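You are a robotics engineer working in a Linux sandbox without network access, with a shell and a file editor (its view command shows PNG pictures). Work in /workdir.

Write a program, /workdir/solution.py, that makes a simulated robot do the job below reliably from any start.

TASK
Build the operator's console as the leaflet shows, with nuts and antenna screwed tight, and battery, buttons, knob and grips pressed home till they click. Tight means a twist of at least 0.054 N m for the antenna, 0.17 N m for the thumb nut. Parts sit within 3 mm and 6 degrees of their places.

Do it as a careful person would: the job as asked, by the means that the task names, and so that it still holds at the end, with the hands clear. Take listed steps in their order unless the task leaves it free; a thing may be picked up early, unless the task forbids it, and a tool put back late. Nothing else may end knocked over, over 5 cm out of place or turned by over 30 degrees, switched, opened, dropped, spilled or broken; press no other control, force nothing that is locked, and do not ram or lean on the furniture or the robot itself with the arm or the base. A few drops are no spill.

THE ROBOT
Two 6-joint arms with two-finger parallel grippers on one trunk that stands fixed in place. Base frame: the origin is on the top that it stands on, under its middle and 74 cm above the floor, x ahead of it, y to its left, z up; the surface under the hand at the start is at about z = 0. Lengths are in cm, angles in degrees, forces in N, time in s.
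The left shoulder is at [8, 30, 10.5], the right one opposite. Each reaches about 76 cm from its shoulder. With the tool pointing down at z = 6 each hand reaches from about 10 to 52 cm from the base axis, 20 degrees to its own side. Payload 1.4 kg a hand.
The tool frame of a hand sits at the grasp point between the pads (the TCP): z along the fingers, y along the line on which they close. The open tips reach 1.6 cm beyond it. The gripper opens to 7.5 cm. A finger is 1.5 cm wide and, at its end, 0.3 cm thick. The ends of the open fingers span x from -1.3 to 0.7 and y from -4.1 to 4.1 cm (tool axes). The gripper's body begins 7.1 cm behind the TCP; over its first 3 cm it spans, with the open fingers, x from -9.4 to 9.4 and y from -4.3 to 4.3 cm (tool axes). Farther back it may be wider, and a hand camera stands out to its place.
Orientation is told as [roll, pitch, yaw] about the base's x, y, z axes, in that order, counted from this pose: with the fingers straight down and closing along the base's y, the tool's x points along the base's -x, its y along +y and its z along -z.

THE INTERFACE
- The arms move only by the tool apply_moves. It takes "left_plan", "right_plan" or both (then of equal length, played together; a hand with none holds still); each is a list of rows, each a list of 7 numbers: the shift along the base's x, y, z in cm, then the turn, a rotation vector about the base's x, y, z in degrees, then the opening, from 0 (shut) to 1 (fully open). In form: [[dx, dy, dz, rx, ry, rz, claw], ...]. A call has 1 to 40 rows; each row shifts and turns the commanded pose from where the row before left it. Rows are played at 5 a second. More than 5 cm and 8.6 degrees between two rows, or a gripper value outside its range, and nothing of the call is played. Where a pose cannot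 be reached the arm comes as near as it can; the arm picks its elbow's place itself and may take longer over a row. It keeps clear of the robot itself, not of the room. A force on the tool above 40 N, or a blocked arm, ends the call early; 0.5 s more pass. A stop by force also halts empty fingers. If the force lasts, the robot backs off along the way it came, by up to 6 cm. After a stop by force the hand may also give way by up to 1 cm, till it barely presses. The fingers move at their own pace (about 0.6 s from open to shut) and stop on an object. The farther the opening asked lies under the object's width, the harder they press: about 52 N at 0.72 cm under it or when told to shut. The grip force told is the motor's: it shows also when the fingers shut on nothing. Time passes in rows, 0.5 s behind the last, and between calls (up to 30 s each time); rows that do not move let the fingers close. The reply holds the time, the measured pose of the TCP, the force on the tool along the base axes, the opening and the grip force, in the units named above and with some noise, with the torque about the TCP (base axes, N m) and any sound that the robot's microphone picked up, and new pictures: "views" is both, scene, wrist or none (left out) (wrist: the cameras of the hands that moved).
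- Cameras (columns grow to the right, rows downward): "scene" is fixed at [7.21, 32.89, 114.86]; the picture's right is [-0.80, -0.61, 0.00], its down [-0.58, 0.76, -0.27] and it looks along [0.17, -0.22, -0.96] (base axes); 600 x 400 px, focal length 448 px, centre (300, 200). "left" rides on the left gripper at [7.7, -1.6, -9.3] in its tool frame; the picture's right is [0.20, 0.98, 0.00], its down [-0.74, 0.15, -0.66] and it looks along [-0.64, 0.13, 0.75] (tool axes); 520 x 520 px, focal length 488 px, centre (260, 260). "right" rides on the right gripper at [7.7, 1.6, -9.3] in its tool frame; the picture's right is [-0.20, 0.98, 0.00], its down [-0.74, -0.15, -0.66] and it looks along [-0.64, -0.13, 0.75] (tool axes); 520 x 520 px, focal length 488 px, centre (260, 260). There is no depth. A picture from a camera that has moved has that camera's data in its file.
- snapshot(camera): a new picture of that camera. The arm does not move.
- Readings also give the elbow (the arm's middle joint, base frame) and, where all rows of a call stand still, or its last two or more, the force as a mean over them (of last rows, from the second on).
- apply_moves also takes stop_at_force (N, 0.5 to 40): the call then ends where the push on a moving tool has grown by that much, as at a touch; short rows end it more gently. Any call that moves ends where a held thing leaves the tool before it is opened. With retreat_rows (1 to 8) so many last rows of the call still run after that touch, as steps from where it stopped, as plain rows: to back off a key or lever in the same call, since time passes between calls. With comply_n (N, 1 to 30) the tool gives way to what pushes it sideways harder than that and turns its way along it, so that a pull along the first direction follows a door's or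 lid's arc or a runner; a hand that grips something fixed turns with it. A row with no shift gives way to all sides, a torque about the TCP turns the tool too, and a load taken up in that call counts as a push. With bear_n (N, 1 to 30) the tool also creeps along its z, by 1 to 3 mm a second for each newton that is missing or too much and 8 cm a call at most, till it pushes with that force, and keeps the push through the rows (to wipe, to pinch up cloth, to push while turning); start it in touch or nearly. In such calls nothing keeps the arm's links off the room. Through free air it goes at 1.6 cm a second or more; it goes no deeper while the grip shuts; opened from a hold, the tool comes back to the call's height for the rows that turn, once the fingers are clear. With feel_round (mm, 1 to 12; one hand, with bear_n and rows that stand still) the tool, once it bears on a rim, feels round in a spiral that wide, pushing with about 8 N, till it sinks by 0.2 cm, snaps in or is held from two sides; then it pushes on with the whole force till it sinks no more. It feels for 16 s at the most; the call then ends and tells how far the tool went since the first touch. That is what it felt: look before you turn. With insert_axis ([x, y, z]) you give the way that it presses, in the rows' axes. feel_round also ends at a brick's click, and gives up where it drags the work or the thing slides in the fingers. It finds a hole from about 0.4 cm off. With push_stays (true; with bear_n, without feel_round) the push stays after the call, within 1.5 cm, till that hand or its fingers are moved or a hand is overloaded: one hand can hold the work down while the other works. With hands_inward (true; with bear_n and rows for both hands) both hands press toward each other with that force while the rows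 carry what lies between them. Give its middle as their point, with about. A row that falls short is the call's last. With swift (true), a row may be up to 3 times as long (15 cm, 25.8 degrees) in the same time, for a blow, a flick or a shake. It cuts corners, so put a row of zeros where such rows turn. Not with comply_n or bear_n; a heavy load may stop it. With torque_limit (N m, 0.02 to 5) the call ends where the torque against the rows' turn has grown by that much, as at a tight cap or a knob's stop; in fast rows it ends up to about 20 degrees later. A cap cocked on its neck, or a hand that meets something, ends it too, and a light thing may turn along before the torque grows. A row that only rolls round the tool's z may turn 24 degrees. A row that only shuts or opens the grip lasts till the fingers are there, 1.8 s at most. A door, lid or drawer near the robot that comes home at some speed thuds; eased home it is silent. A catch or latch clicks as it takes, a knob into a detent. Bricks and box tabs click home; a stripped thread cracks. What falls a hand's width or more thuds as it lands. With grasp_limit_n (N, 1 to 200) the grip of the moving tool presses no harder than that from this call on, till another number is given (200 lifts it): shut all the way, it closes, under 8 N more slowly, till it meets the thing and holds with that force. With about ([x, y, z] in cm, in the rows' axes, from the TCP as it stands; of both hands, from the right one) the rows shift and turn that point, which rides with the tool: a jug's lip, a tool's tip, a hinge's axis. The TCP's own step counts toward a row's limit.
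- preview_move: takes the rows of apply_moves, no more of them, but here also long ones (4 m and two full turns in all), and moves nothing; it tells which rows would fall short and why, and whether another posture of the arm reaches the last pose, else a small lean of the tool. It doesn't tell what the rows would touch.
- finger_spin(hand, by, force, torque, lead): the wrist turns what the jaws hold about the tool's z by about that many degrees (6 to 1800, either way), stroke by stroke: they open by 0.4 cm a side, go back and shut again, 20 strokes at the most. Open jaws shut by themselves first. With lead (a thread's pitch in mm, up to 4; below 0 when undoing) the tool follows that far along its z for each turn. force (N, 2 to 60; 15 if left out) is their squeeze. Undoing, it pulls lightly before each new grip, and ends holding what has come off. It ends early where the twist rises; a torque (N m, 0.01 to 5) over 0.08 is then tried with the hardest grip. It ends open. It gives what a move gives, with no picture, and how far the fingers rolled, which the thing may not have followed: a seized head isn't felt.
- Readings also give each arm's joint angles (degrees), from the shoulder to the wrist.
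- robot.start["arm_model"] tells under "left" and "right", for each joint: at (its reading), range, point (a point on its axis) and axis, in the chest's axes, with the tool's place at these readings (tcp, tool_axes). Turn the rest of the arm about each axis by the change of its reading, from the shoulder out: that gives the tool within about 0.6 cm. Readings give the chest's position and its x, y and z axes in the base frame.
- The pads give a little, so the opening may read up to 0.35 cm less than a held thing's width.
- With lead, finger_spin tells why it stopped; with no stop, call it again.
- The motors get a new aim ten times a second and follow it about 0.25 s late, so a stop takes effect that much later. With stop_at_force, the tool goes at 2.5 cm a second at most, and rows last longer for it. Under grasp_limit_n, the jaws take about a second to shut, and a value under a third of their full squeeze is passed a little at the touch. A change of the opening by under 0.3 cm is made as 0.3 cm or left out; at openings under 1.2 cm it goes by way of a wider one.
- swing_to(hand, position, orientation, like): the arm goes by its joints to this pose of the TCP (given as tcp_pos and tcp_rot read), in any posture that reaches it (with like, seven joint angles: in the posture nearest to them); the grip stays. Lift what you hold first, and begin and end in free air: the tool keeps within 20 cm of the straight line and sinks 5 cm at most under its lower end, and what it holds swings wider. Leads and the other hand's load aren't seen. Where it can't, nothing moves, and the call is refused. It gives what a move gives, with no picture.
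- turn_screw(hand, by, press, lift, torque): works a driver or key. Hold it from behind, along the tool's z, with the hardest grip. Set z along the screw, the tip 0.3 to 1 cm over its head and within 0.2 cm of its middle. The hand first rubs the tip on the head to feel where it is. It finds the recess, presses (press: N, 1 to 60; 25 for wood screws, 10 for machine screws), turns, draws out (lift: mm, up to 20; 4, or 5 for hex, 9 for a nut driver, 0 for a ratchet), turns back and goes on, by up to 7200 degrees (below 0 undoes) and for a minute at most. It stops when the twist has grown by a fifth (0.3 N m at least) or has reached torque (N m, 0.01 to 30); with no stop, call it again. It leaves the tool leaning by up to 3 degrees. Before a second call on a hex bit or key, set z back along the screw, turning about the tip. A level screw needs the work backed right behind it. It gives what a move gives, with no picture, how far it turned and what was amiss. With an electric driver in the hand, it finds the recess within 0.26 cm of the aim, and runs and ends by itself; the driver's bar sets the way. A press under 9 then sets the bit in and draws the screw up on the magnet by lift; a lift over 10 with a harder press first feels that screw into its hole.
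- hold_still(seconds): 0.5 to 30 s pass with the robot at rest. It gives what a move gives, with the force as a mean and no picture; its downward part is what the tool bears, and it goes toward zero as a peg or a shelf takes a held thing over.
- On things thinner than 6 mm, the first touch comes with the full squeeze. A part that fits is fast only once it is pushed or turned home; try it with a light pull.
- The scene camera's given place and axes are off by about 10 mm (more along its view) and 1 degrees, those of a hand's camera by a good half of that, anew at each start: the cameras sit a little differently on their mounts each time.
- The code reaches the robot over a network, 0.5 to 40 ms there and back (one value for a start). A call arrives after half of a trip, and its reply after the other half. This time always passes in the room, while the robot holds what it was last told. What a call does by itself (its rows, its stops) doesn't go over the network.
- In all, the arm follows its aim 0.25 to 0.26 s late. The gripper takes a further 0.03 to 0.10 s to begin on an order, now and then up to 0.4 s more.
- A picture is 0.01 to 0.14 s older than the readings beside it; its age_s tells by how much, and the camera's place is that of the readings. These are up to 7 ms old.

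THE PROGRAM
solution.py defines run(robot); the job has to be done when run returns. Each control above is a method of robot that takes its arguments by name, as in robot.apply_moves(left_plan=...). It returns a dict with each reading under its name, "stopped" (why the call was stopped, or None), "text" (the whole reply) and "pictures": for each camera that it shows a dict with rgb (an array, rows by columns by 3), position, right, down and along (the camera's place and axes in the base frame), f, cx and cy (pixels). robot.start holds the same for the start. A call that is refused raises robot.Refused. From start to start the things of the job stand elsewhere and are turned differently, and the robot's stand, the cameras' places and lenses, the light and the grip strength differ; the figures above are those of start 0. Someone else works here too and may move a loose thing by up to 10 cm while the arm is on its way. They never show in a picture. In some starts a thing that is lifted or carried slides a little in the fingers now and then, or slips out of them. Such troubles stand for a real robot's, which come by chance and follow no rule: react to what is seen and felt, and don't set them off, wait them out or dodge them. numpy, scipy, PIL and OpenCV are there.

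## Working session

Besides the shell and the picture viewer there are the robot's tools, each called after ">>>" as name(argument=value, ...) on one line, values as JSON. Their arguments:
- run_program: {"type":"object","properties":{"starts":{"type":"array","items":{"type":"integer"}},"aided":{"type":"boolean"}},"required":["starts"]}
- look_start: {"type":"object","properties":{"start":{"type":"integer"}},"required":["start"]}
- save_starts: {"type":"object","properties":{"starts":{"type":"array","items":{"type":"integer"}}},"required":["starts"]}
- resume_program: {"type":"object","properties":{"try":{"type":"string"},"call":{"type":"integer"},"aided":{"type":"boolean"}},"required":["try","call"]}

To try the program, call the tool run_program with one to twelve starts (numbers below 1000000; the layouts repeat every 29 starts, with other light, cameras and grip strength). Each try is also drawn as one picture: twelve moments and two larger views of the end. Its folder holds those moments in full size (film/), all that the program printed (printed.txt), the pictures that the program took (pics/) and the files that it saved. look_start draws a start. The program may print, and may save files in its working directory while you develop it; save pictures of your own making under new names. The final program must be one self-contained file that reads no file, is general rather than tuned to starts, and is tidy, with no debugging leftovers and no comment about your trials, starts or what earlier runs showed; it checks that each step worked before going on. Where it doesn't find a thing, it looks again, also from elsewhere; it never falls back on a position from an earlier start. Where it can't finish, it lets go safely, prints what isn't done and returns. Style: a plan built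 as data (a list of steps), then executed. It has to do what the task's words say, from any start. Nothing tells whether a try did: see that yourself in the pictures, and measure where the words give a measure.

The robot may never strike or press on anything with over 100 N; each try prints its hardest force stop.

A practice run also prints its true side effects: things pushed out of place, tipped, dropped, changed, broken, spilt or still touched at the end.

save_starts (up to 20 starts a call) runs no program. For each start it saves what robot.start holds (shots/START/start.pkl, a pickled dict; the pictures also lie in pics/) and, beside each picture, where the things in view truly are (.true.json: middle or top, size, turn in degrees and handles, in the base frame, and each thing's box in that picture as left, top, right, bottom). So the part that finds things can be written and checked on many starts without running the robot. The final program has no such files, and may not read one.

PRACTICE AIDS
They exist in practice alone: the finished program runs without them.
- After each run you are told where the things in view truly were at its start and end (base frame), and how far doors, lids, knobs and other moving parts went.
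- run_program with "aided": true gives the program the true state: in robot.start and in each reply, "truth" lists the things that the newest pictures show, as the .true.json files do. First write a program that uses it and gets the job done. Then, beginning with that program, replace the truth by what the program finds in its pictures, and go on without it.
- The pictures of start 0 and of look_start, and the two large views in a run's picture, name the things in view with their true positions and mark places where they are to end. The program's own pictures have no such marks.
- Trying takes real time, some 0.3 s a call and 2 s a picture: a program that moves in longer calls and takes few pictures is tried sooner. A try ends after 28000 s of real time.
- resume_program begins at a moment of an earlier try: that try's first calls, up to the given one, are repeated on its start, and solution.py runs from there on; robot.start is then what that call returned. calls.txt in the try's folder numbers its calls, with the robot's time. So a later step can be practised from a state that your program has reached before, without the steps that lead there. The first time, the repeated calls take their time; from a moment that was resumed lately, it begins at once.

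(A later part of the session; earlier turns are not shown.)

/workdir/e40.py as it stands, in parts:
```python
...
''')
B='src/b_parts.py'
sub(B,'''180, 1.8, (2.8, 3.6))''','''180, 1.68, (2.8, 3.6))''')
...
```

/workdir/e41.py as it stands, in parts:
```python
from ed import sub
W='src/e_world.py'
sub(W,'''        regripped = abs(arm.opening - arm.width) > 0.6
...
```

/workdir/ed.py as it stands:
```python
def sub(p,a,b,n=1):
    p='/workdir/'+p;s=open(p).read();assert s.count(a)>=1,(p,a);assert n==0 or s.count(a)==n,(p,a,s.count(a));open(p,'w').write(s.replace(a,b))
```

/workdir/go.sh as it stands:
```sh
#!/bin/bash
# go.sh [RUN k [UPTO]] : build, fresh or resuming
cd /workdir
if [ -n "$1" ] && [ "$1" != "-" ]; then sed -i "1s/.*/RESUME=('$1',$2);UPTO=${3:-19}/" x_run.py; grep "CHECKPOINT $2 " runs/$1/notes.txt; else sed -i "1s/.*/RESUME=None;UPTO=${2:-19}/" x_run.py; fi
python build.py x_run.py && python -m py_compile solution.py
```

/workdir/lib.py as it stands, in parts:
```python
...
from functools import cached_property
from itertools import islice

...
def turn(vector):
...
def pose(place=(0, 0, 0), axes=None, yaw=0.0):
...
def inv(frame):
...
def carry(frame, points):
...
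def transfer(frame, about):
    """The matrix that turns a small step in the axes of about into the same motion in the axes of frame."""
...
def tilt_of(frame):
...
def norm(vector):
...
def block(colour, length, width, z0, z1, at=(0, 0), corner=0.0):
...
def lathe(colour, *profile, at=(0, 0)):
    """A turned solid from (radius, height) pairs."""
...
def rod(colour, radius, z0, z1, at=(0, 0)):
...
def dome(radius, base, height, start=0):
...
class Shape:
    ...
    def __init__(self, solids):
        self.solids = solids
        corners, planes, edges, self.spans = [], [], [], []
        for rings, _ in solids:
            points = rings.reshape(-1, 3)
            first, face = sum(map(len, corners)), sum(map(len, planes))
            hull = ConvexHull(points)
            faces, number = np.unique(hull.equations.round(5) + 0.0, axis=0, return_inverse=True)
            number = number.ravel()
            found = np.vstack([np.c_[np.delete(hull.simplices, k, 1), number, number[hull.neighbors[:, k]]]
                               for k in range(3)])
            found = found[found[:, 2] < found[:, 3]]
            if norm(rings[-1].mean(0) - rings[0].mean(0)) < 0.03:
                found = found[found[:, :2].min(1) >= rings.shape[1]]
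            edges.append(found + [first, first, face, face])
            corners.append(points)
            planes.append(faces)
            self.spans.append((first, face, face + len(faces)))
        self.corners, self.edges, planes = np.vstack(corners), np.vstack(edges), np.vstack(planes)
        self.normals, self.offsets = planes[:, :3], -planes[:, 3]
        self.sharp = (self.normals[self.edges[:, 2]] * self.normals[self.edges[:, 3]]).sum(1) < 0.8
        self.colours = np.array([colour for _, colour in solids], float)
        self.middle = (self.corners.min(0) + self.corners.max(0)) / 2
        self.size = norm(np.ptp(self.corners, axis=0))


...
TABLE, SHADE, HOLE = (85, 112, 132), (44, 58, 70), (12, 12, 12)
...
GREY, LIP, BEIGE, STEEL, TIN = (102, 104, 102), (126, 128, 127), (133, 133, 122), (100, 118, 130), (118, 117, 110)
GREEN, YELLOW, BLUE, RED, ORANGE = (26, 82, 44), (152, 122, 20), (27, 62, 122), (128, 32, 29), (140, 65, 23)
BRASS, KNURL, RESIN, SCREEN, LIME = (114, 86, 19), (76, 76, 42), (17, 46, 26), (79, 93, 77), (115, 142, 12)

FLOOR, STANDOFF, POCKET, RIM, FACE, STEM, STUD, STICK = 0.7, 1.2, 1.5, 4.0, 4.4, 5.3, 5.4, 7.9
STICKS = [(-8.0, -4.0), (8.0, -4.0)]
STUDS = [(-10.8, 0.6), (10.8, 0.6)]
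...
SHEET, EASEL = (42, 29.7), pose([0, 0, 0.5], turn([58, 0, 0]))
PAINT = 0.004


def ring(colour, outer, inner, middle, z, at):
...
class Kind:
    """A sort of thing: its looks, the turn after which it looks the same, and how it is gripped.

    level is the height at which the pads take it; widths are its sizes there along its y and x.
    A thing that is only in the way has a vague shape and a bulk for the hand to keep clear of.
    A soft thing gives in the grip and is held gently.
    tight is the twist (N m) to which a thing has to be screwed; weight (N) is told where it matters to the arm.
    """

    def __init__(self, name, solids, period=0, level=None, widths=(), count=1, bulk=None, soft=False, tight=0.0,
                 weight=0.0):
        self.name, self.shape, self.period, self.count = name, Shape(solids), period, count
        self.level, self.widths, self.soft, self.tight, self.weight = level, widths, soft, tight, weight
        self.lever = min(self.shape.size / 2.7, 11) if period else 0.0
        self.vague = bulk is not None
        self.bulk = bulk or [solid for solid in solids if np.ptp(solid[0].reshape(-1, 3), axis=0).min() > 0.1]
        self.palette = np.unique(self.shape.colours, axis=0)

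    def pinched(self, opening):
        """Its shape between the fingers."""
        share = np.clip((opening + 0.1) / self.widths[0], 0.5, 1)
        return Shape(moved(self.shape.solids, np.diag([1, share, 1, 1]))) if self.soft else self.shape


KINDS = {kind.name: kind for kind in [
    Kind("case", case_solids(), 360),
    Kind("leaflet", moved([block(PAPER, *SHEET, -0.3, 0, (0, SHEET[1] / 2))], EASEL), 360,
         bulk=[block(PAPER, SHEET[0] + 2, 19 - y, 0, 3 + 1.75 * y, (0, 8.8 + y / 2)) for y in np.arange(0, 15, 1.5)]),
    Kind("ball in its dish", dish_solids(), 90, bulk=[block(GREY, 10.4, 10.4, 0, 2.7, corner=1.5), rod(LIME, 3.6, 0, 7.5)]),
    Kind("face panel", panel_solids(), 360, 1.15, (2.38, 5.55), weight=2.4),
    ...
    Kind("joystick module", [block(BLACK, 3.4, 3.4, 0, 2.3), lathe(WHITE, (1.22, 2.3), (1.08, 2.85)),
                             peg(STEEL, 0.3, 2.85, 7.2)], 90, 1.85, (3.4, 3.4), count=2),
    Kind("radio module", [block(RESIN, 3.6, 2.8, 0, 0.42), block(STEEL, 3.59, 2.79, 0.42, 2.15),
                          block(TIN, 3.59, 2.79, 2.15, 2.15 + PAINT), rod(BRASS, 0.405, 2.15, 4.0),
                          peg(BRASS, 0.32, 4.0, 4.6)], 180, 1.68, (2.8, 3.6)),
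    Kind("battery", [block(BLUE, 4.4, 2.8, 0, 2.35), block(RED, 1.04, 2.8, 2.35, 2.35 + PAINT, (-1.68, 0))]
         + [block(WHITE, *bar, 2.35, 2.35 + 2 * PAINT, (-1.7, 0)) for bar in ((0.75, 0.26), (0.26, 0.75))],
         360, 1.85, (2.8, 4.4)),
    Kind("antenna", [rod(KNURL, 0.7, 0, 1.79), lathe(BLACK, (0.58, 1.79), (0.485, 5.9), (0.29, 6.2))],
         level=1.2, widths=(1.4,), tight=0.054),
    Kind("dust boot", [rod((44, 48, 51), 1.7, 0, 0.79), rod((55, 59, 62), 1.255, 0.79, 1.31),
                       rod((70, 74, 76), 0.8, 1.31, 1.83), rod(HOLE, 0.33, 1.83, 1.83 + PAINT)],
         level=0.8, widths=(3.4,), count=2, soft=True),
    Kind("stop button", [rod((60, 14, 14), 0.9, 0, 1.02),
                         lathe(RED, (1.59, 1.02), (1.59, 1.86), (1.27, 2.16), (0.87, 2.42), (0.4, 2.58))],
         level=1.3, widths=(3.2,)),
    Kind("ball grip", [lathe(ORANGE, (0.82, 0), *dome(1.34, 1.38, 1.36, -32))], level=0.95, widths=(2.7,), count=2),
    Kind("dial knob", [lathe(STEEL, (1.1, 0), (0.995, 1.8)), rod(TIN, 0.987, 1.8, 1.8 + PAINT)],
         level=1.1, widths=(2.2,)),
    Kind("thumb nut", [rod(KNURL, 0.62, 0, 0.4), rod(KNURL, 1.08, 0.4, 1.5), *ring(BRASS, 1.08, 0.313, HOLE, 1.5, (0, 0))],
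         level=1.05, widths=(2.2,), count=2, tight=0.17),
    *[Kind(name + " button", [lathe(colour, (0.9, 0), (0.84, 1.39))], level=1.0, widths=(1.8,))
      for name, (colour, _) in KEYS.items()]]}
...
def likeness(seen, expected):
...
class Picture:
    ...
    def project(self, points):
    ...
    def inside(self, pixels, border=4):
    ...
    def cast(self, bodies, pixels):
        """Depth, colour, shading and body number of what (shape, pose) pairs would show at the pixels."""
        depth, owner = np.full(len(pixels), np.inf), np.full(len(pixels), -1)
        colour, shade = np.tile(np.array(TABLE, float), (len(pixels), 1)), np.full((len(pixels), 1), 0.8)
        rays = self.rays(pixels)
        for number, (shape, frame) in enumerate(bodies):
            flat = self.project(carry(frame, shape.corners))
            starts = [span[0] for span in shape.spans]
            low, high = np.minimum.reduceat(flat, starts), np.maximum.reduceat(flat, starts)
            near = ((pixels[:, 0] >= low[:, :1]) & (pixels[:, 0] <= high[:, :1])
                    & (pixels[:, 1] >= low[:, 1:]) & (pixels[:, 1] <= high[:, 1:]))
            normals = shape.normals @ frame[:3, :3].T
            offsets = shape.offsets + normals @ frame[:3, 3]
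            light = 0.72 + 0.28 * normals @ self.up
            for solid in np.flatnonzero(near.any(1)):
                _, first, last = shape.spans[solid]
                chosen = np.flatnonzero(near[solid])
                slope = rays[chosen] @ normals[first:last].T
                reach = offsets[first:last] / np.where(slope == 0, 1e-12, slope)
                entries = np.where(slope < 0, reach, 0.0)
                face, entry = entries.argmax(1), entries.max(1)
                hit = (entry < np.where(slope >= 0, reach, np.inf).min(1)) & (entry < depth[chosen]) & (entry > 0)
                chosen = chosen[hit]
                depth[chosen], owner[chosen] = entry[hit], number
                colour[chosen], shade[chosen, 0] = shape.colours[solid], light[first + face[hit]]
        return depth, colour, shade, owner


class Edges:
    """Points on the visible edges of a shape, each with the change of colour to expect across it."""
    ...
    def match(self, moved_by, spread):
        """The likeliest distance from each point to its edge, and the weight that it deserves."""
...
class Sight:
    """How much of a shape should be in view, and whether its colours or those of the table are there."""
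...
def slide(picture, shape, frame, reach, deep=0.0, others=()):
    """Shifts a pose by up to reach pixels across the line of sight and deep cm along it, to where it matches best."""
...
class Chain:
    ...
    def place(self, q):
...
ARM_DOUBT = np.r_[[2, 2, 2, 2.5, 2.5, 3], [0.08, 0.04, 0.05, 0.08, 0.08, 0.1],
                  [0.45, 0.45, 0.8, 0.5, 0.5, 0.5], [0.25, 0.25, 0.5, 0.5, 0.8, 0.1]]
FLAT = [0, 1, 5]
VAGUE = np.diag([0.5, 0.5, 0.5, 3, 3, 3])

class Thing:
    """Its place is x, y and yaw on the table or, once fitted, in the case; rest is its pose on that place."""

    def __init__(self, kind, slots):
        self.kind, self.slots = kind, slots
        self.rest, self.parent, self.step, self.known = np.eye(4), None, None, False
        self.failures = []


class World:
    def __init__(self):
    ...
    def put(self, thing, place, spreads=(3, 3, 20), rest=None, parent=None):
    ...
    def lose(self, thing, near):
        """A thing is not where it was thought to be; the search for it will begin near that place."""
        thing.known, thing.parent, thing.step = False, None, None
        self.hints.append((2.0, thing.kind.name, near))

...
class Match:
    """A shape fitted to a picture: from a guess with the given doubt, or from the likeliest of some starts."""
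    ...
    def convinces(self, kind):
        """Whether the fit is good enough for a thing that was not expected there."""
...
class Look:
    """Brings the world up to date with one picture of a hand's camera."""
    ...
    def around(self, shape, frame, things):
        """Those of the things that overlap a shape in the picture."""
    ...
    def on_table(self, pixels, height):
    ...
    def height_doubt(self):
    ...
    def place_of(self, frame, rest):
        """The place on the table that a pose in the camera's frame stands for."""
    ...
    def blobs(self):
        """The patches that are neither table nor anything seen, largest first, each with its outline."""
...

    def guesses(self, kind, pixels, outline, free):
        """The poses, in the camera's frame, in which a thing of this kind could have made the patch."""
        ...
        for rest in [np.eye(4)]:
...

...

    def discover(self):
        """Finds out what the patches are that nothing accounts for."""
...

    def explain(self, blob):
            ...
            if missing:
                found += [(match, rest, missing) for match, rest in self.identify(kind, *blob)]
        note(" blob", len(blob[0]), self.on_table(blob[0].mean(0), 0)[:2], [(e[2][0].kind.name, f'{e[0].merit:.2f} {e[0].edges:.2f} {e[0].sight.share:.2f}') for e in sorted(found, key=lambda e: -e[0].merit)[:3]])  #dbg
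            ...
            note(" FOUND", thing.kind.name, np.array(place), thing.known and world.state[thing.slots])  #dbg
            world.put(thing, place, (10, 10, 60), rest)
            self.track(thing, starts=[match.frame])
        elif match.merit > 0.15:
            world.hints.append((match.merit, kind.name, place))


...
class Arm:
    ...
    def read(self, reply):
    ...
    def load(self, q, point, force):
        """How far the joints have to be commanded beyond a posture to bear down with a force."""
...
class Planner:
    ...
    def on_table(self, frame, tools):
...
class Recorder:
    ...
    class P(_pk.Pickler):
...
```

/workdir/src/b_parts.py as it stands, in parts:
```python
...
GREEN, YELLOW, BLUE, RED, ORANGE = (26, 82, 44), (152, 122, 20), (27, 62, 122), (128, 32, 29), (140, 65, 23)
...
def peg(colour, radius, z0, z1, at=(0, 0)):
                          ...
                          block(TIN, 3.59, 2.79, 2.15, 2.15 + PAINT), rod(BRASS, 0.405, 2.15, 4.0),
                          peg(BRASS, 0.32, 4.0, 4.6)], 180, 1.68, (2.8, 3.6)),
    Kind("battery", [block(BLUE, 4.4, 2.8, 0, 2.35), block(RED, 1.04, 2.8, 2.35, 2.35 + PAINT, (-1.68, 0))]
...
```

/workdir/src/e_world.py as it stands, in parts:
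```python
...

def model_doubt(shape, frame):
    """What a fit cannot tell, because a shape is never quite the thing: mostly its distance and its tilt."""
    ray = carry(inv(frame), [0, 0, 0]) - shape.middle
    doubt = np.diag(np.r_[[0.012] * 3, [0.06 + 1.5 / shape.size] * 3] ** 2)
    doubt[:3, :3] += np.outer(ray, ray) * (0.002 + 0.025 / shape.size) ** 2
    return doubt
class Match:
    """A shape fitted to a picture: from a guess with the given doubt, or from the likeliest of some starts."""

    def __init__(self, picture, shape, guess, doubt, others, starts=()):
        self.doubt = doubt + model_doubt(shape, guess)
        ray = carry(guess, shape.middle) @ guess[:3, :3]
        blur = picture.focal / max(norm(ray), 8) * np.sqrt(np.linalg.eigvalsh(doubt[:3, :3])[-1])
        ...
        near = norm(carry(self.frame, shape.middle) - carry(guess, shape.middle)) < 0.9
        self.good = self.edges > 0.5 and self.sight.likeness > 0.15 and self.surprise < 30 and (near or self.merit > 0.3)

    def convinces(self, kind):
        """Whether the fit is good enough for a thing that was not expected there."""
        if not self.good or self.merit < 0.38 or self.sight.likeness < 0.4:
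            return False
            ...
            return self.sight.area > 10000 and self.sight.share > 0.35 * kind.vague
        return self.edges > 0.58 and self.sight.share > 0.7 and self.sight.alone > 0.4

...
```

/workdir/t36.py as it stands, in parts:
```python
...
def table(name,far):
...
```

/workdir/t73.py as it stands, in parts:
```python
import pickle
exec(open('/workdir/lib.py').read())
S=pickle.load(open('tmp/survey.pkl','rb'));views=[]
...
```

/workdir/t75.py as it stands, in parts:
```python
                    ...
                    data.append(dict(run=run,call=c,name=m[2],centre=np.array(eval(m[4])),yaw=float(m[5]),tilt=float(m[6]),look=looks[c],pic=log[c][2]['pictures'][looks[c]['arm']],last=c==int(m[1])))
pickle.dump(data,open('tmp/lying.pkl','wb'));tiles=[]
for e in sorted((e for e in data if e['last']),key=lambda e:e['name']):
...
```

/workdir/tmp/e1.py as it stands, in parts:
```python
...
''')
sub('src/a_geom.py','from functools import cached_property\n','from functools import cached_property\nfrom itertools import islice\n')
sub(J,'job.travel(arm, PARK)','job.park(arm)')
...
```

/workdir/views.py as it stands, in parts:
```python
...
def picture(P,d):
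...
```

View /workdir/tmp/s.png

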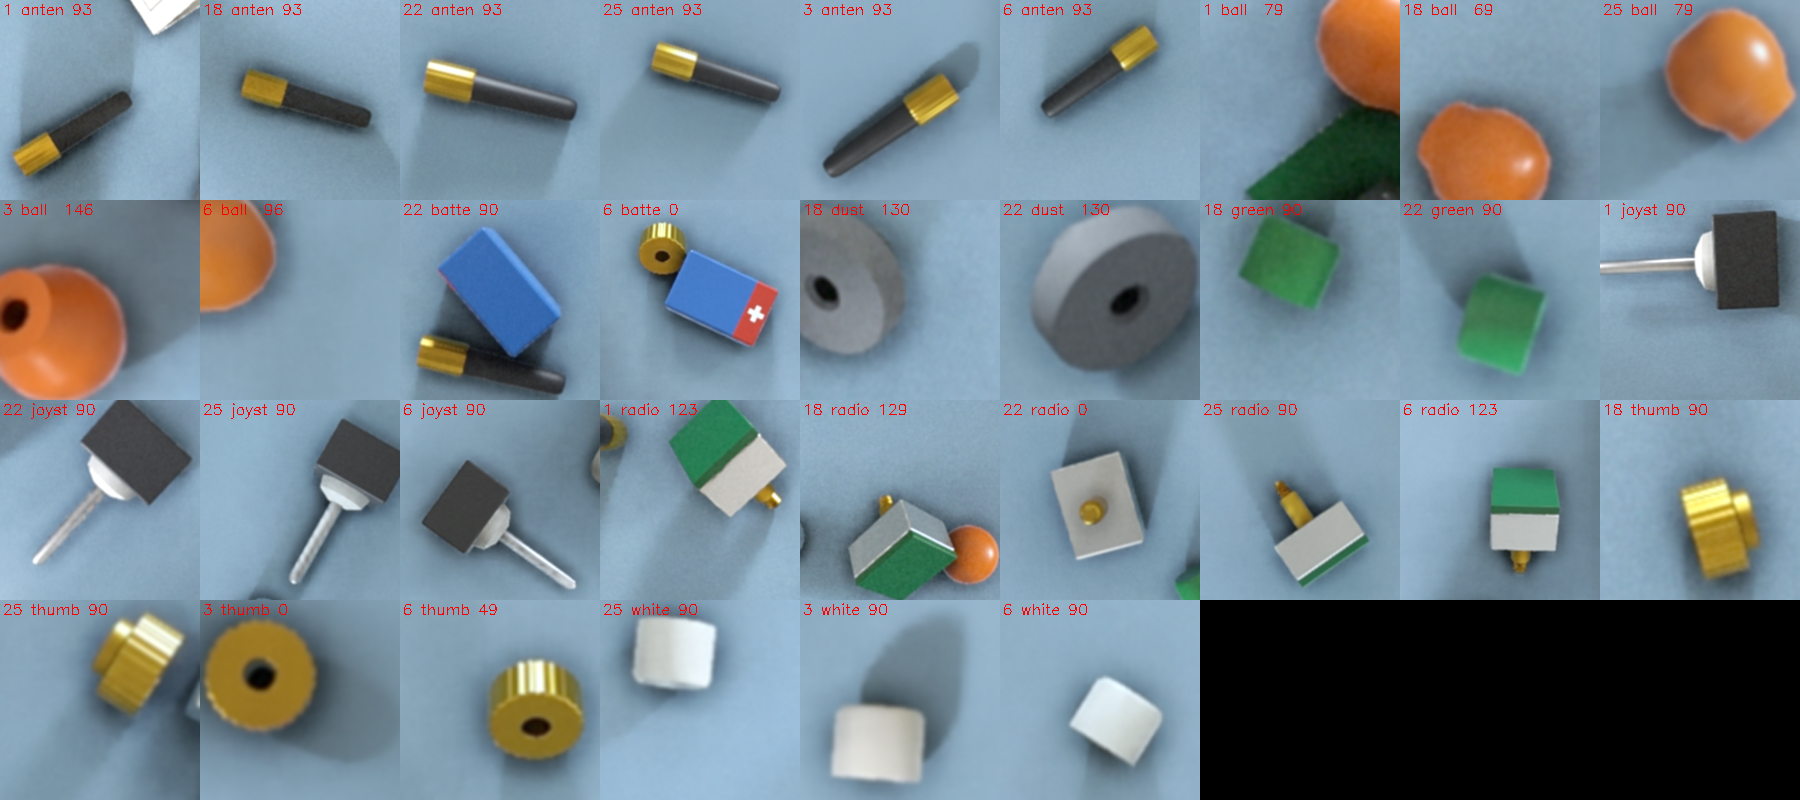

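```bash
cd /workdir; python - <<'E'
from ed import sub
# shapes
sub('src/a_geom.py','from itertools import islice','from itertools import islice, product')
sub('src/a_geom.py','''        self.middle = (self.corners''','''        self.sheens = np.array([SHEENS.get(colour, colour) for _, colour in solids], float)
        self.middle = (self.corners''')
open('src/a_geom.py','a').write('''
    def resting(self, axes):
        """The pose in which it touches the table with these axes, its middle above the origin."""
        return pose([*-(axes @ self.middle)[:2], -(self.corners @ axes[2]).min()], axes)
''')
sub('src/c_vision.py','''                chosen = chosen[hit]
                depth[chosen], owner[chosen] = entry[hit], number
                colour[chosen], shade[chosen, 0] = shape.colours[solid], light[first + face[hit]]
''','''                chosen = chosen[hit]
                depth[chosen], owner[chosen], shade[chosen, 0] = entry[hit], number, light[first + face[hit]]
                colour[chosen] = np.where(shade[chosen] > 0.84, shape.sheens[solid], shape.colours[solid])
''')
sub('src/b_parts.py','''(115, 142, 12)
''','''(115, 142, 12)
# Metal mirrors the table at its sides, and shows another colour where it faces upward.
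SHEENS = {STEEL: TIN, KNURL: BRASS}
''')
sub('src/b_parts.py','''    tight is the twist (N m) to which a thing has to be screwed; weight (N) is told where it matters to the arm.
''','''    tight is the twist (N m) to which a thing has to be screwed; weight (N) is told where it matters to the arm.
    tilts are those at which it can lie after a fall, tipped toward x.
''')
sub('src/b_parts.py','''                 weight=0.0):''','''                 weight=0.0, tilts=()):''')
sub('src/b_parts.py','''        self.palette = np.unique(self.shape.colours, axis=0)
''','''        self.palette = np.unique(np.r_[self.shape.colours, self.shape.sheens], axis=0)
        self.rests = [np.eye(4), *(self.shape.resting(turn([0, tilt, 0]) @ turn([0, 0, side]))
                                   for tilt in tilts for side in range(0, period or 1, 90))]
''')
sub('src/b_parts.py','PAINT = 0.004\n','PAINT = 0.004\nBORE = rod(HOLE, 0.31, 0, -PAINT)\n')
sub('src/b_parts.py','90, 1.85, (3.4, 3.4), count=2),','90, 1.85, (3.4, 3.4), count=2, tilts=(90,)),')
sub('src/b_parts.py','180, 1.68, (2.8, 3.6)),','180, 1.68, (2.8, 3.6), tilts=(90, 123, 129)),')
sub('src/b_parts.py','360, 1.85, (2.8, 4.4)),','360, 1.85, (2.8, 4.4), tilts=(90, 180)),')
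sub('src/b_parts.py','''(0.29, 6.2))],
         level=1.2, widths=(1.4,), tight=0.054),''','''(0.29, 6.2)), BORE],
         level=1.2, widths=(1.4,), tight=0.054, tilts=(93,)),''')
sub('src/b_parts.py','''1.83 + PAINT)],
         level=0.8, widths=(3.4,), count=2, soft=True),''','''1.83 + PAINT), BORE],
         level=0.8, widths=(3.4,), count=2, soft=True, tilts=(90, 130, 180)),''')
sub('src/b_parts.py','''0, 1.02),
''','''0, 1.02), BORE,
''')
sub('src/b_parts.py','level=1.3, widths=(3.2,)),','level=1.3, widths=(3.2,), tilts=(56, 90, 137, 150, 165, 180)),')
sub('src/b_parts.py','''    Kind("ball grip", [lathe(ORANGE, (0.82, 0), *dome(1.34, 1.38, 1.36, -32))], level=0.95, widths=(2.7,), count=2),''','''    Kind("ball grip", [rod(ORANGE, 0.78, 0, 0.3), lathe(ORANGE, *dome(1.34, 1.38, 1.36, -64)), BORE],
         level=0.95, widths=(2.7,), count=2, tilts=range(64, 181, 16)),''')
sub('src/b_parts.py','''1.8 + PAINT)],
         level=1.1, widths=(2.2,)),''','''1.8 + PAINT), BORE],
         level=1.1, widths=(2.2,), tilts=(91, 180)),''')
sub('src/b_parts.py','''rod(KNURL, 1.08, 0.4, 1.5), *ring(BRASS, 1.08, 0.313, HOLE, 1.5, (0, 0))],
         level=1.05, widths=(2.2,), count=2, tight=0.17),''','''rod(KNURL, 1.08, 0.4, 1.5), BORE,
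                       *ring(BRASS, 1.08, 0.313, HOLE, 1.5, (0, 0))],
         level=1.05, widths=(2.2,), count=2, tight=0.17, tilts=(49, 90, 180)),''')
sub('src/b_parts.py','(0.84, 1.39))], level=1.0, widths=(1.8,))','(0.84, 1.39)), BORE], level=1.0, widths=(1.8,), tilts=(91, 180))')
# world
sub('src/e_world.py','''    """Its place is x, y and yaw on the table or, once fitted, in the case; rest is its pose on that place."""
''','''    """Its place is x, y and yaw on the table or, once fitted, in the case; rest is its pose on that place.

    A thing counts as tumbled from when it has been lost until it has been seen to stand upright.
    """
''')
sub('src/e_world.py','        self.failures = []\n\n\nclass World','        self.failures, self.tumbled = [], False\n\n\nclass World')
sub('src/e_world.py','thing.known, thing.parent, thing.step = False, None, None','thing.known, thing.parent, thing.step, thing.tumbled = False, None, None, len(thing.kind.rests) > 1')
s=open('src/e_world.py').read()
a=s.index('    def guesses(');b=s.index('    def discover(')
s=s[:a]+'''    def guesses(self, kind, tumbled, pixels, outline, free):
        """The poses, in the camera's frame, in which a thing of this kind could have made the patch."""
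        shape, whole, deep = kind.shape, free.mean() > 0.9 and not tumbled, 2.5 * self.height_doubt()
        chords = np.roll(self.on_table(outline, 1), -8, 0) - self.on_table(outline, 1)
        square = np.degrees(np.angle(((chords[:, 0] + 1j * chords[:, 1]) ** 4)[free & np.roll(free, -8)].sum())) / 4
        yaws = square + np.arange(0, kind.period or 1, 90)
        yaws = np.r_[yaws - 22, yaws, yaws + 22] if kind.period and shape.size < 16 else yaws
        for rest, yaw in product(kind.rests, YAWS) if tumbled else product(kind.rests[:1], yaws):
            spot = self.on_table(pixels.mean(0), 0.7 * carry(rest, shape.middle)[2])
            frame = inv(self.arm.camera()) @ pose([*spot[:2], 0], yaw=yaw) @ rest
            area = Sight(self.picture, shape, frame).area
            if (0.3 if whole else 0.2) * area < len(pixels) < 2.2 * area:
                reach = shape.size * (0.18 if whole else 0.32) * self.picture.focal / norm(frame[:3, 3])
                yield *slide(self.picture, shape, frame, reach, deep), rest

    def try_out(self, kind, place, rest, others):
        """Fits a kind of thing in a rest, close to a place on the table."""
        ground = pose([*place[:2], 0], yaw=place[2])
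        slopes = self.world.slopes(self.arm, ground @ rest)
        leeway = transfer(ground @ rest, ground)[:, FLAT] * [0.5, 0.5, min(12, 80 / kind.shape.size)]
        doubt = slopes @ self.world.cov @ slopes.T + leeway @ leeway.T + VAGUE ** 2 * kind.vague
        frame = inv(self.arm.camera()) @ ground @ rest
        return Match(self.picture, kind.shape, frame, doubt, self.around(kind.shape, frame, others), [frame])

    def identify(self, kind, tumbled, pixels, outline, free):
        """The best fits of a kind to a patch, or to what the patch has of its colours, each with its rest."""
        every = len(pixels) // 1500 + 1
        colours = self.picture.smooth[pixels[::every, 1], pixels[::every, 0]]
        similar = np.repeat(likeness(colours[:, None], 0.85 * kind.palette).max(1) > 0.4, every)[:len(pixels)]
        pixels = pixels if similar.mean() > 0.55 else pixels[similar]
        guesses = self.guesses(kind, tumbled, pixels, outline, free) if len(pixels) >= 120 else []
        for frame, _, rest in sorted(guesses, key=lambda guess: -guess[1])[:8 if tumbled else 3]:
            yield self.try_out(kind, self.place_of(frame, rest), rest, self.seen), rest

    def merits(self, thing, spot):
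        """How well the picture agrees with each way in which a thing might lie at a spot."""
        others = [other for other in self.world.things if other is not thing]
        matches = [self.try_out(thing.kind, [*spot, yaw], rest, others) for rest, yaw in product(thing.kind.rests, YAWS)]
        return np.array([match.merit for match in matches])

'''+s[b:]
open('src/e_world.py','w').write(s)
sub('src/e_world.py','FLAT = [0, 1, 5]\n','FLAT, YAWS = [0, 1, 5], range(0, 360, 18)\n')
sub('src/e_world.py','''                found += [(match, rest, missing) for match, rest in self.identify(kind, *blob)]''','''                tumbled = any(thing.tumbled and not thing.known for thing in missing)
                found += [(match, rest, missing) for match, rest in self.identify(kind, tumbled, *blob)]''')
sub('src/e_world.py','''            world.put(thing, place, (10, 10, 60), rest)
''','''            world.put(thing, place, (10, 10, 60), rest)
            thing.tumbled |= tilt_of(rest) > 1
''')
E
./go.sh -; cat > t76.py <<'E'
import sys,pickle,itertools
exec(open('/workdir/lib.py').read())
D=pickle.load(open('tmp/lying.pkl','rb'));part=int(sys.argv[1]);out=[]
class A:
    held=pinching=None;mounted=True;oriented=False;slots=np.arange(24)
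    def camera(s): return s.cam
    def mount(s): return s.mnt
class W(World):
    def slopes(s,arm,frame,thing=None):
        S=np.zeros((6,len(s.state)));S[:,:6]=transfer(frame,pose(frame[:3,3]))*(np.array([.3,.3,.3,.8,.8,.8])/ARM_DOUBT[:6]);return S
groups=[list(g) for _,g in itertools.groupby(D,key=lambda e:(e['run'],e['name']))]
for g in groups[part::2]:
    kind=KINDS[g[0]['name']];tot=0;line=[];t0=_tm.process_time();ms=[]
    for e in g:
        a=A();x=e['look'];a.cam,a.mnt,a.opening,a.gains=x['camera'],x['mount'],x['opening'],list(x['gain']);w=W()
        L=Look(w,a,e['pic']);P=L.picture;c=P.project(carry(inv(a.cam),e['centre']))
        bl=min(L.blobs(),key=lambda b:np.linalg.norm(b[0]-c,axis=1).min())
        f=sorted(L.identify(kind,True,*bl),key=lambda m:-m[0].merit)
        if not f or not P.inside(c,30): line.append('-');continue
        m,rest=f[0];pl=L.place_of(m.frame,rest);line.append(f"{tilt_of(rest):.0f}/{pl[2]:.0f}:{m.merit:.2f}({m.edges:.2f}){'' if m.convinces(kind) else '!'}")
        ms.append((L.merits(next(t for t in w.things if t.kind is kind),pl[:2]),L,pl))
    if ms:
        tot=sum(m[0] for m in ms)/len(ms);lies=list(product(kind.rests,YAWS));o=np.argsort(-tot);up=[(pose(yaw=y)@r)[:3,2] for r,y in lies]
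        riv=next(i for i in o if up[i]@up[o[0]]<0.7)
        print(g[0]['run'][9:],kind.name[:8],'true',g[0]['tilt'],line,'=>',f"{tilt_of(lies[o[0]][0]):.0f}/{lies[o[0]][1]} {tot[o[0]]:.2f} rival {tilt_of(lies[riv][0]):.0f}/{lies[riv][1]} {tot[riv]:.2f}",round(_tm.process_time()-t0),flush=True)
        _,L,pl=ms[-1];r,y=lies[o[0]];m=L.try_out(kind,[*pl[:2],y],r,[]);P=L.picture
        im=cv2.resize((255*np.clip(P.smooth[:,:,::-1]/200,0,1)**0.7).astype(np.uint8),None,fx=2,fy=2,interpolation=cv2.INTER_CUBIC)
        for px in Edges(P,kind.shape,m.frame,most=150).pixels: u,v=np.round(px*2+.5).astype(int);im[v:v+2,u:u+2]=(255,0,255)
        s=int(kind.shape.size*2*P.focal/norm(m.frame[:3,3]));t=cv2.resize(cv2.getRectSubPix(im,(s,s),tuple(map(float,2*P.project(carry(m.frame,kind.shape.middle))))),(200,200))
        cv2.putText(t,f"{g[0]['run'][9:]} {g[0]['tilt']:.0f}",(2,14),0,.5,(0,0,255),1);cv2.imwrite(f"tmp/ly_{kind.name[:5]}_{g[0]['run'][9:]}.png",t)
    else: print(g[0]['run'][9:],kind.name,line)
E
cat > ly.sh <<'E'
cd /workdir; rm -f tmp/ly_*; (NOTES=/dev/null python t76.py 0 > tmp/a.txt 2>&1 & NOTES=/dev/null python t76.py 1 > tmp/b.txt 2>&1; wait); cat tmp/a.txt tmp/b.txt | sort -k2,2 | tr -d "'"; python - <<'F'
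import cv2,glob,numpy as np
t=[cv2.imread(f) for f in sorted(glob.glob('tmp/ly_*.png'))]
while len(t)%9: t.append(0*t[0])
cv2.imwrite('tmp/s.png',np.vstack([np.hstack(t[i:i+9]) for i in range(0,len(t),9)]))
F
E
bash ly.sh
```

```text
1 antenna true 93.0 [93/2:0.44(0.65), 93/2:0.44(0.63), 93/2:0.50(0.76)] => 93/0 0.46 rival 0/144 0.16 2
18 antenna true 93.0 [93/104:0.53(0.75), 93/104:0.52(0.69), 93/104:0.50(0.72)] => 93/108 0.52 rival 0/198 0.15 2
22 antenna true 93.0 [93/151:0.29(0.56)!, 93/148:0.22(0.44)!, 93/149:0.21(0.40)!] => 93/144 0.25 rival 0/252 0.11 1
25 antenna true 93.0 [93/164:0.35(0.67)!, 93/164:0.38(0.66), 93/164:0.38(0.67)] => 93/162 0.37 rival 0/18 0.12 1
3 antenna true 93.0 [93/154:0.58(0.78), 93/158:0.25(0.39)!, 93/149:0.25(0.41)!] => 93/162 0.33 rival 0/36 0.15 1
6 antenna true 93.0 [93/-179:0.25(0.41)!, 93/-178:0.26(0.42)!, 93/-180:0.25(0.39)!] => 93/180 0.26 rival 0/180 0.16 1
1 ball gri true 79.0 [176/126:0.01(0.16)!, -, 112/-83:0.36(0.56)!] => 64/306 0.29 rival 0/108 0.26 5
18 ball gri true 69.0 [80/-159:0.65(0.76), 64/-160:0.66(0.77), 80/-159:0.65(0.76)] => 64/198 0.65 rival 0/144 0.62 5
25 ball gri true 79.0 [-, -, 64/-23:0.56(0.78)] => 64/0 0.58 rival 0/252 0.49 2
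3 ball gri true 146.0 [-, -, 64/-58:0.62(0.82)] => 64/306 0.64 rival 128/306 0.56 2
6 ball gri true 96.0 [96/34:0.64(0.76), 80/27:0.62(0.78), 0/-161:0.57(0.69)] => 80/36 0.64 rival 128/36 0.53 6
22 battery true 90.0 [90/25:0.67(0.78), 90/24:0.41(0.49)!, 90/25:0.65(0.74)] => 90/18 0.59 rival 180/198 0.56 6
6 battery true 0.0 [0/-55:0.72(0.88), 0/-55:0.69(0.86), 0/-55:0.76(0.88)] => 0/306 0.72 rival 90/216 0.63 6
18 dust boo true 130.0 [180/79:0.35(0.51)!, 180/142:0.33(0.51)!, 180/-3:0.37(0.52)!] => 180/216 0.35 rival 130/216 0.29 4
22 dust boo true 130.0 [180/146:0.39(0.51)!, 130/-125:0.38(0.50)!, 130/68:0.38(0.56)!] => 130/234 0.34 rival 180/342 0.32 3
18 green bu true 90.0 [91/-143:0.58(0.71), 91/35:0.56(0.70), 91/36:0.73(0.87)] => 91/36 0.61 rival 91/216 0.55 2
22 green bu true 90.0 [0/-107:0.46(0.61), -, 91/10:0.44(0.64)] => 91/288 0.55 rival 91/108 0.50 1
1 joystick true 90.0 [90/-103:0.62(0.86), 90/-102:0.54(0.78), 90/-103:0.53(0.79)] => 90/252 0.51 rival 0/54 0.06 2
22 joystick true 90.0 [90/-103:0.56(0.80), 90/-101:0.52(0.72), 90/-103:0.59(0.72)] => 90/252 0.50 rival 0/252 0.05 2
25 joystick true 90.0 [90/-121:0.51(0.64), 90/-118:0.45(0.63), 90/-123:0.31(0.43)!] => 90/234 0.55 rival 0/234 0.06 2
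6 joystick true 90.0 [90/175:0.67(0.86), 90/174:0.67(0.87), 90/177:0.37(0.52)!] => 90/180 0.59 rival 0/90 0.06 2
1 radio mo true 123.0 [-, -, 123/118:0.50(0.84)] => 123/126 0.50 rival 0/108 0.20 4
18 radio mo true 129.0 [129/5:0.29(0.51)!, 129/-5:0.24(0.48)!, 129/11:0.24(0.56)!] => 123/0 0.29 rival 90/324 0.10 6
22 radio mo true 0.0 [90/91:0.24(0.52)!, -, 0/-89:0.67(0.81)] => 0/270 0.35 rival 123/90 0.21 4
25 radio mo true 90.0 [90/65:0.42(0.62), 90/65:0.36(0.57)!, 90/65:0.48(0.62)] => 90/72 0.41 rival 0/342 0.19 6
6 radio mo true 123.0 [123/89:0.42(0.80), 123/89:0.43(0.81), 123/89:0.42(0.74)] => 123/90 0.42 rival 90/270 0.14 6
18 thumb nu true 90.0 [90/-14:0.61(0.90), 90/-15:0.60(0.92), 90/-16:0.45(0.78)] => 90/342 0.56 rival 90/162 0.37 3
25 thumb nu true 90.0 [49/-3:0.17(0.50)!, 90/150:0.32(0.59)!, 49/-23:0.18(0.52)!] => 90/144 0.35 rival 90/324 0.28 3
3 thumb nu true 0.0 [0/-18:0.62(0.88), 0/-109:0.57(0.82), 180/162:0.66(0.91)] => 0/180 0.62 rival 180/324 0.55 3
6 thumb nu true 49.0 [49/61:0.59(0.93), 49/58:0.59(0.91), 49/57:0.59(0.91)] => 49/54 0.59 rival 90/216 0.41 3
25 white bu true 90.0 [91/113:0.75(0.90), 91/114:0.82(0.94), 91/114:0.74(0.89)] => 91/108 0.77 rival 91/288 0.64 1
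3 white bu true 90.0 [91/-155:0.75(0.85), 91/-155:0.71(0.81), 91/26:0.78(0.93)] => 91/198 0.72 rival 91/36 0.68 2
6 white bu true 90.0 [91/-152:0.80(0.96), 91/-153:0.70(0.87), 91/-152:0.73(0.92)] => 91/216 0.74 rival 91/36 0.68 1
```

View /workdir/tmp/s.png

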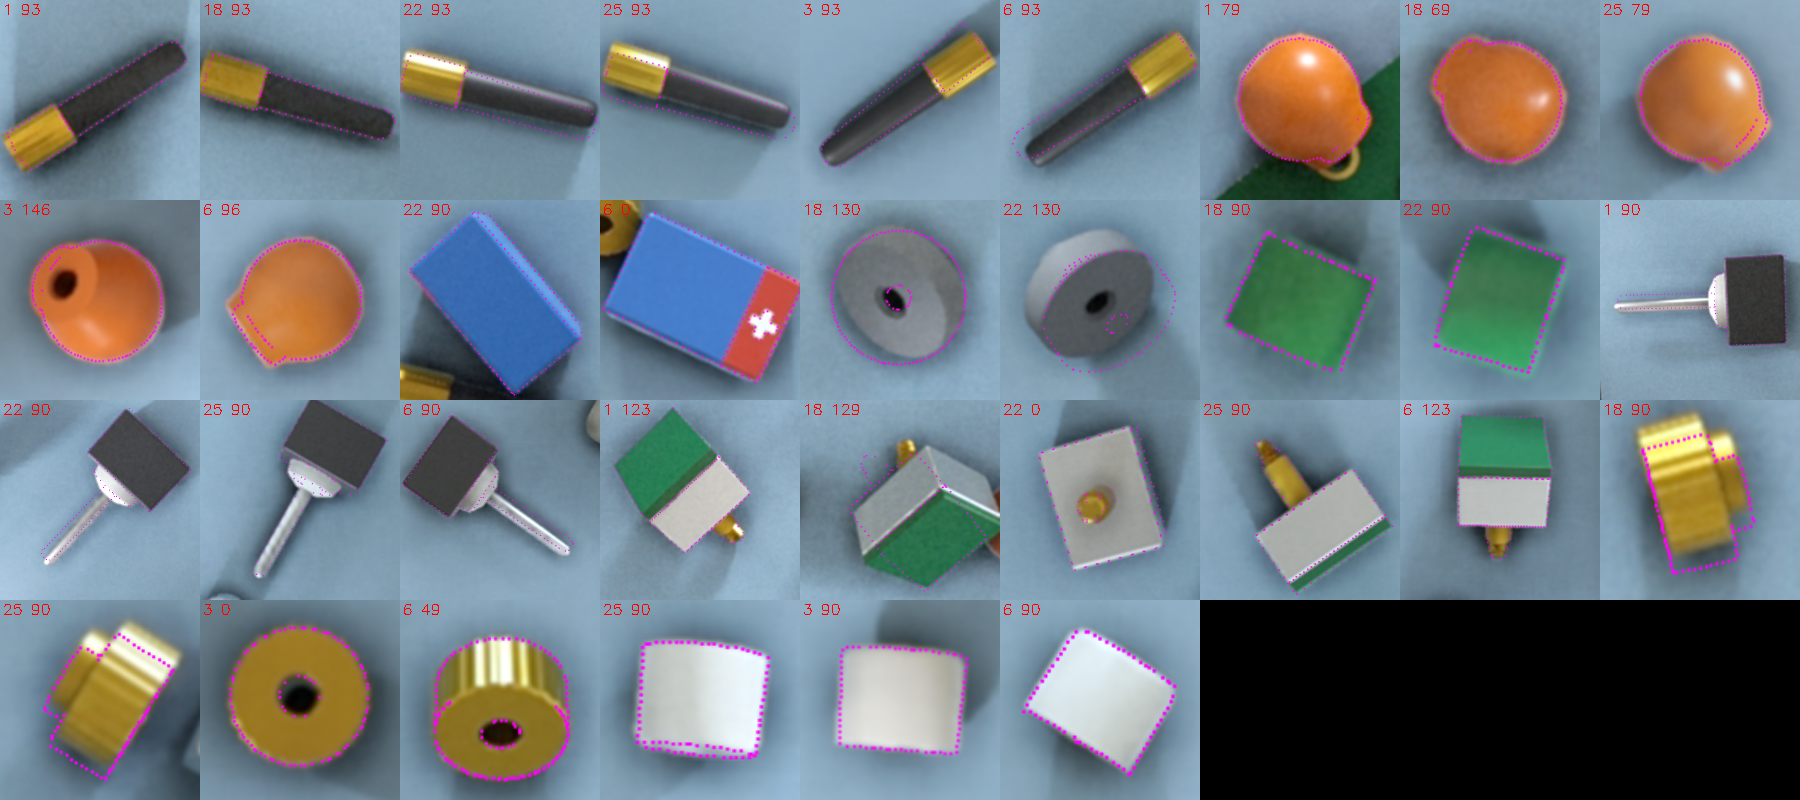

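```bash
cd /workdir; python - <<'E'
from ed import sub
sub('src/e_world.py','''def model_doubt(shape, frame):
    """What a fit cannot tell, because a shape is never quite the thing: mostly its distance and its tilt."""
    ray = carry(inv(frame), [0, 0, 0]) - shape.middle
    doubt = np.diag(np.r_[[0.012] * 3, [0.06 + 1.5 / shape.size] * 3] ** 2)
''','''def model_doubt(shape, frame, lying):
    """What a fit cannot tell, because a shape is never quite the thing: mostly its distance and its tilt."""
    ray, swings = carry(inv(frame), [0, 0, 0]) - shape.middle, transfer(np.eye(4), pose(shape.middle))[:, 3:]
    doubt = np.diag(np.r_[[0.012] * 3, [0.06 + 1.5 / shape.size] * 3] ** 2) + swings @ swings.T * 25 * lying
''')
sub('src/e_world.py','''    """A shape fitted to a picture: from a guess with the given doubt, or from the likeliest of some starts."""
''','''    """A shape fitted to a picture: from a guess with the given doubt, or from the likeliest of some starts.

    Glints hide some edges of a part that lies, so the bar is lower for that.
    """
''')
sub('src/e_world.py','''        self.doubt = doubt + model_doubt(shape, guess)
''','''        lying = shape.size < 10 and guess[:3, 2] @ picture.up < 0.8
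        self.doubt, self.bar = doubt + model_doubt(shape, guess, lying), 0.72 if lying else 1.0
''')
sub('src/e_world.py','''        self.good = self.edges > 0.5 and self.sight.likeness > 0.15 and self.surprise < 30 and (near or self.merit > 0.3)
''','''        self.good = (self.edges > 0.5 * self.bar and self.sight.likeness > 0.15 and self.surprise < 30
                     and (near or self.merit > 0.3))
''')
sub('src/e_world.py','self.merit < 0.38 or','self.merit < 0.38 * self.bar or')
sub('src/e_world.py','return self.edges > 0.58 and','return self.edges > 0.58 * self.bar and')
sub('src/e_world.py','''        matches = [self.try_out(thing.kind, [*spot, yaw], rest, others) for rest, yaw in product(thing.kind.rests, YAWS)]
        return np.array([match.merit for match in matches])
''','''        for rest, yaw in product(thing.kind.rests, YAWS):
            match = self.try_out(thing.kind, [*spot, yaw], rest, others)
            edges = Edges(self.picture, thing.kind.shape, match.frame)
            yield match.merit * match.edges * np.sqrt(edges.trust @ np.minimum(edges.strength, 80))
''')
sub('src/b_parts.py','BORE = rod(HOLE, 0.31, 0, -PAINT)','BORE = rod(HOLE, 0.31, 0, -2 * PAINT)')
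sub('src/b_parts.py','''1.83 + PAINT), BORE],''','''1.83 + PAINT),
                       rod((70, 74, 76), 1.7, 0, -PAINT), BORE],''')
sub('src/b_parts.py','''peg(BRASS, 0.32, 4.0, 4.6)], 180,''','''peg(BRASS, 0.32, 4.0, 4.6), block(GREEN, 3.6, 2.8, 0, -PAINT)],
         180,''')
sub('t76.py','L.merits(next(t for t in w.things if t.kind is kind),pl[:2])','np.array(list(L.merits(next(t for t in w.things if t.kind is kind),pl[:2])))')
sub('t76.py','np.array([.3,.3,.3,.8,.8,.8])','np.array([.3,.3,.7,.8,.8,.8])')
E
./go.sh -; bash ly.sh | cut -d' ' -f1,2,3- | sed 's/true //' 
```

```text
1 antenna 93.0 [93/2:0.50(0.79), 93/2:0.50(0.78), 93/3:0.52(0.84)] => 93/0 47.36 rival 0/108 5.69 2
18 antenna 93.0 [93/104:0.56(0.79), 93/104:0.56(0.77), 93/103:0.52(0.79)] => 93/108 47.54 rival 0/72 3.52 1
22 antenna 93.0 [93/152:0.30(0.63), 93/-32:0.33(0.60)!, 93/148:0.22(0.42)!] => 93/144 13.16 rival 93/324 9.96 2
25 antenna 93.0 [93/164:0.39(0.72), 93/164:0.40(0.67), 93/164:0.41(0.69)] => 93/162 31.82 rival 93/342 4.52 2
3 antenna 93.0 [93/158:0.34(0.51), 93/150:0.27(0.46)!, 93/158:0.27(0.42)!] => 93/162 13.87 rival 93/342 4.13 2
6 antenna 93.0 [93/-179:0.30(0.51), 93/-177:0.26(0.45)!, 93/180:0.28(0.45)!] => 93/180 14.74 rival 0/180 3.69 2
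1 ball gri 79.0 [144/-60:0.00(0.15)!, -, 112/-89:0.37(0.57)] => 64/288 21.15 rival 112/306 18.55 4
18 ball gri 69.0 [64/-159:0.70(0.82), 64/-158:0.65(0.78), 64/-160:0.68(0.79)] => 64/198 46.33 rival 112/216 36.46 7
25 ball gri 79.0 [-, -, 64/-14:0.56(0.77)] => 80/342 39.68 rival 128/342 25.52 3
3 ball gri 146.0 [-, -, 64/-56:0.64(0.86)] => 64/306 50.38 rival 144/306 43.16 3
6 ball gri 96.0 [96/31:0.66(0.81), 80/29:0.64(0.80), 80/36:0.71(0.83)] => 96/36 43.85 rival 64/0 35.48 9
22 battery 90.0 [90/24:0.71(0.80), 90/25:0.41(0.49), 90/26:0.63(0.79)] => 90/18 53.32 rival 90/198 45.01 8
6 battery 0.0 [90/-144:0.74(0.90), 0/-55:0.69(0.85), 0/-55:0.78(0.90)] => 0/306 83.35 rival 90/36 56.31 7
18 dust boo 130.0 [180/106:0.39(0.51), 180/-129:0.37(0.51), 180/88:0.45(0.58)] => 180/234 21.79 rival 130/216 21.38 4
22 dust boo 130.0 [180/103:0.30(0.51), 180/36:0.31(0.50), 130/63:0.34(0.63)] => 180/216 16.60 rival 130/270 15.69 5
18 green bu 90.0 [91/35:0.56(0.70), 91/35:0.70(0.85), 91/36:0.74(0.86)] => 91/36 39.42 rival 91/216 24.31 2
22 green bu 90.0 [0/-108:0.47(0.63), -, 91/11:0.46(0.66)] => 91/90 32.26 rival 91/288 28.92 1
1 joystick 90.0 [90/-102:0.61(0.82), 90/-102:0.56(0.79), 90/-102:0.54(0.80)] => 90/252 60.26 rival 0/342 1.68 2
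22 joystick 90.0 [90/-103:0.61(0.85), 90/-102:0.53(0.70), 90/-103:0.59(0.71)] => 90/252 56.08 rival 0/90 1.05 2
25 joystick 90.0 [90/-120:0.49(0.75), 90/-119:0.54(0.74), 90/-123:0.34(0.46)] => 90/234 52.00 rival 0/162 1.46 2
6 joystick 90.0 [90/174:0.68(0.86), 90/174:0.69(0.87), 90/175:0.54(0.74)] => 90/180 71.46 rival 0/180 1.56 3
1 radio mo 123.0 [-, -, 123/118:0.67(0.86)] => 123/108 103.59 rival 0/288 20.65 4
18 radio mo 129.0 [123/5:0.39(0.58), 129/-2:0.33(0.64), 129/11:0.34(0.57)] => 129/0 31.49 rival 90/180 8.09 8
22 radio mo 0.0 [90/91:0.24(0.52)!, -, 0/91:0.61(0.73)] => 0/270 39.51 rival 90/90 11.90 6
25 radio mo 90.0 [90/65:0.43(0.61), 90/65:0.36(0.56), 90/65:0.51(0.65)] => 90/72 40.79 rival 0/342 13.02 8
6 radio mo 123.0 [123/89:0.60(0.82), 123/89:0.62(0.84), 123/89:0.58(0.77)] => 123/90 76.63 rival 123/270 8.71 8
18 thumb nu 90.0 [90/-15:0.58(0.86), 90/-15:0.56(0.84), 90/-17:0.45(0.78)] => 90/342 39.15 rival 90/252 15.47 3
25 thumb nu 90.0 [49/-3:0.17(0.52)!, 90/151:0.42(0.73), 49/5:0.16(0.47)!] => 90/144 22.86 rival 90/234 14.86 3
3 thumb nu 0.0 [0/54:0.62(0.88), 0/18:0.58(0.81), 180/-20:0.70(0.94)] => 0/288 62.88 rival 180/36 55.20 3
6 thumb nu 49.0 [49/57:0.59(0.94), 49/62:0.58(0.91), 49/56:0.57(0.88)] => 49/54 53.15 rival 49/234 29.34 3
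25 white bu 90.0 [91/114:0.77(0.90), 91/115:0.84(0.95), 91/114:0.78(0.91)] => 91/108 50.15 rival 91/288 41.17 2
3 white bu 90.0 [91/-155:0.74(0.83), 91/-155:0.73(0.82), 91/26:0.80(0.92)] => 91/198 42.42 rival 91/18 41.31 2
6 white bu 90.0 [91/-152:0.82(0.97), 91/-152:0.71(0.88), 91/-152:0.80(0.97)] => 91/216 48.40 rival 91/18 40.47 2
```

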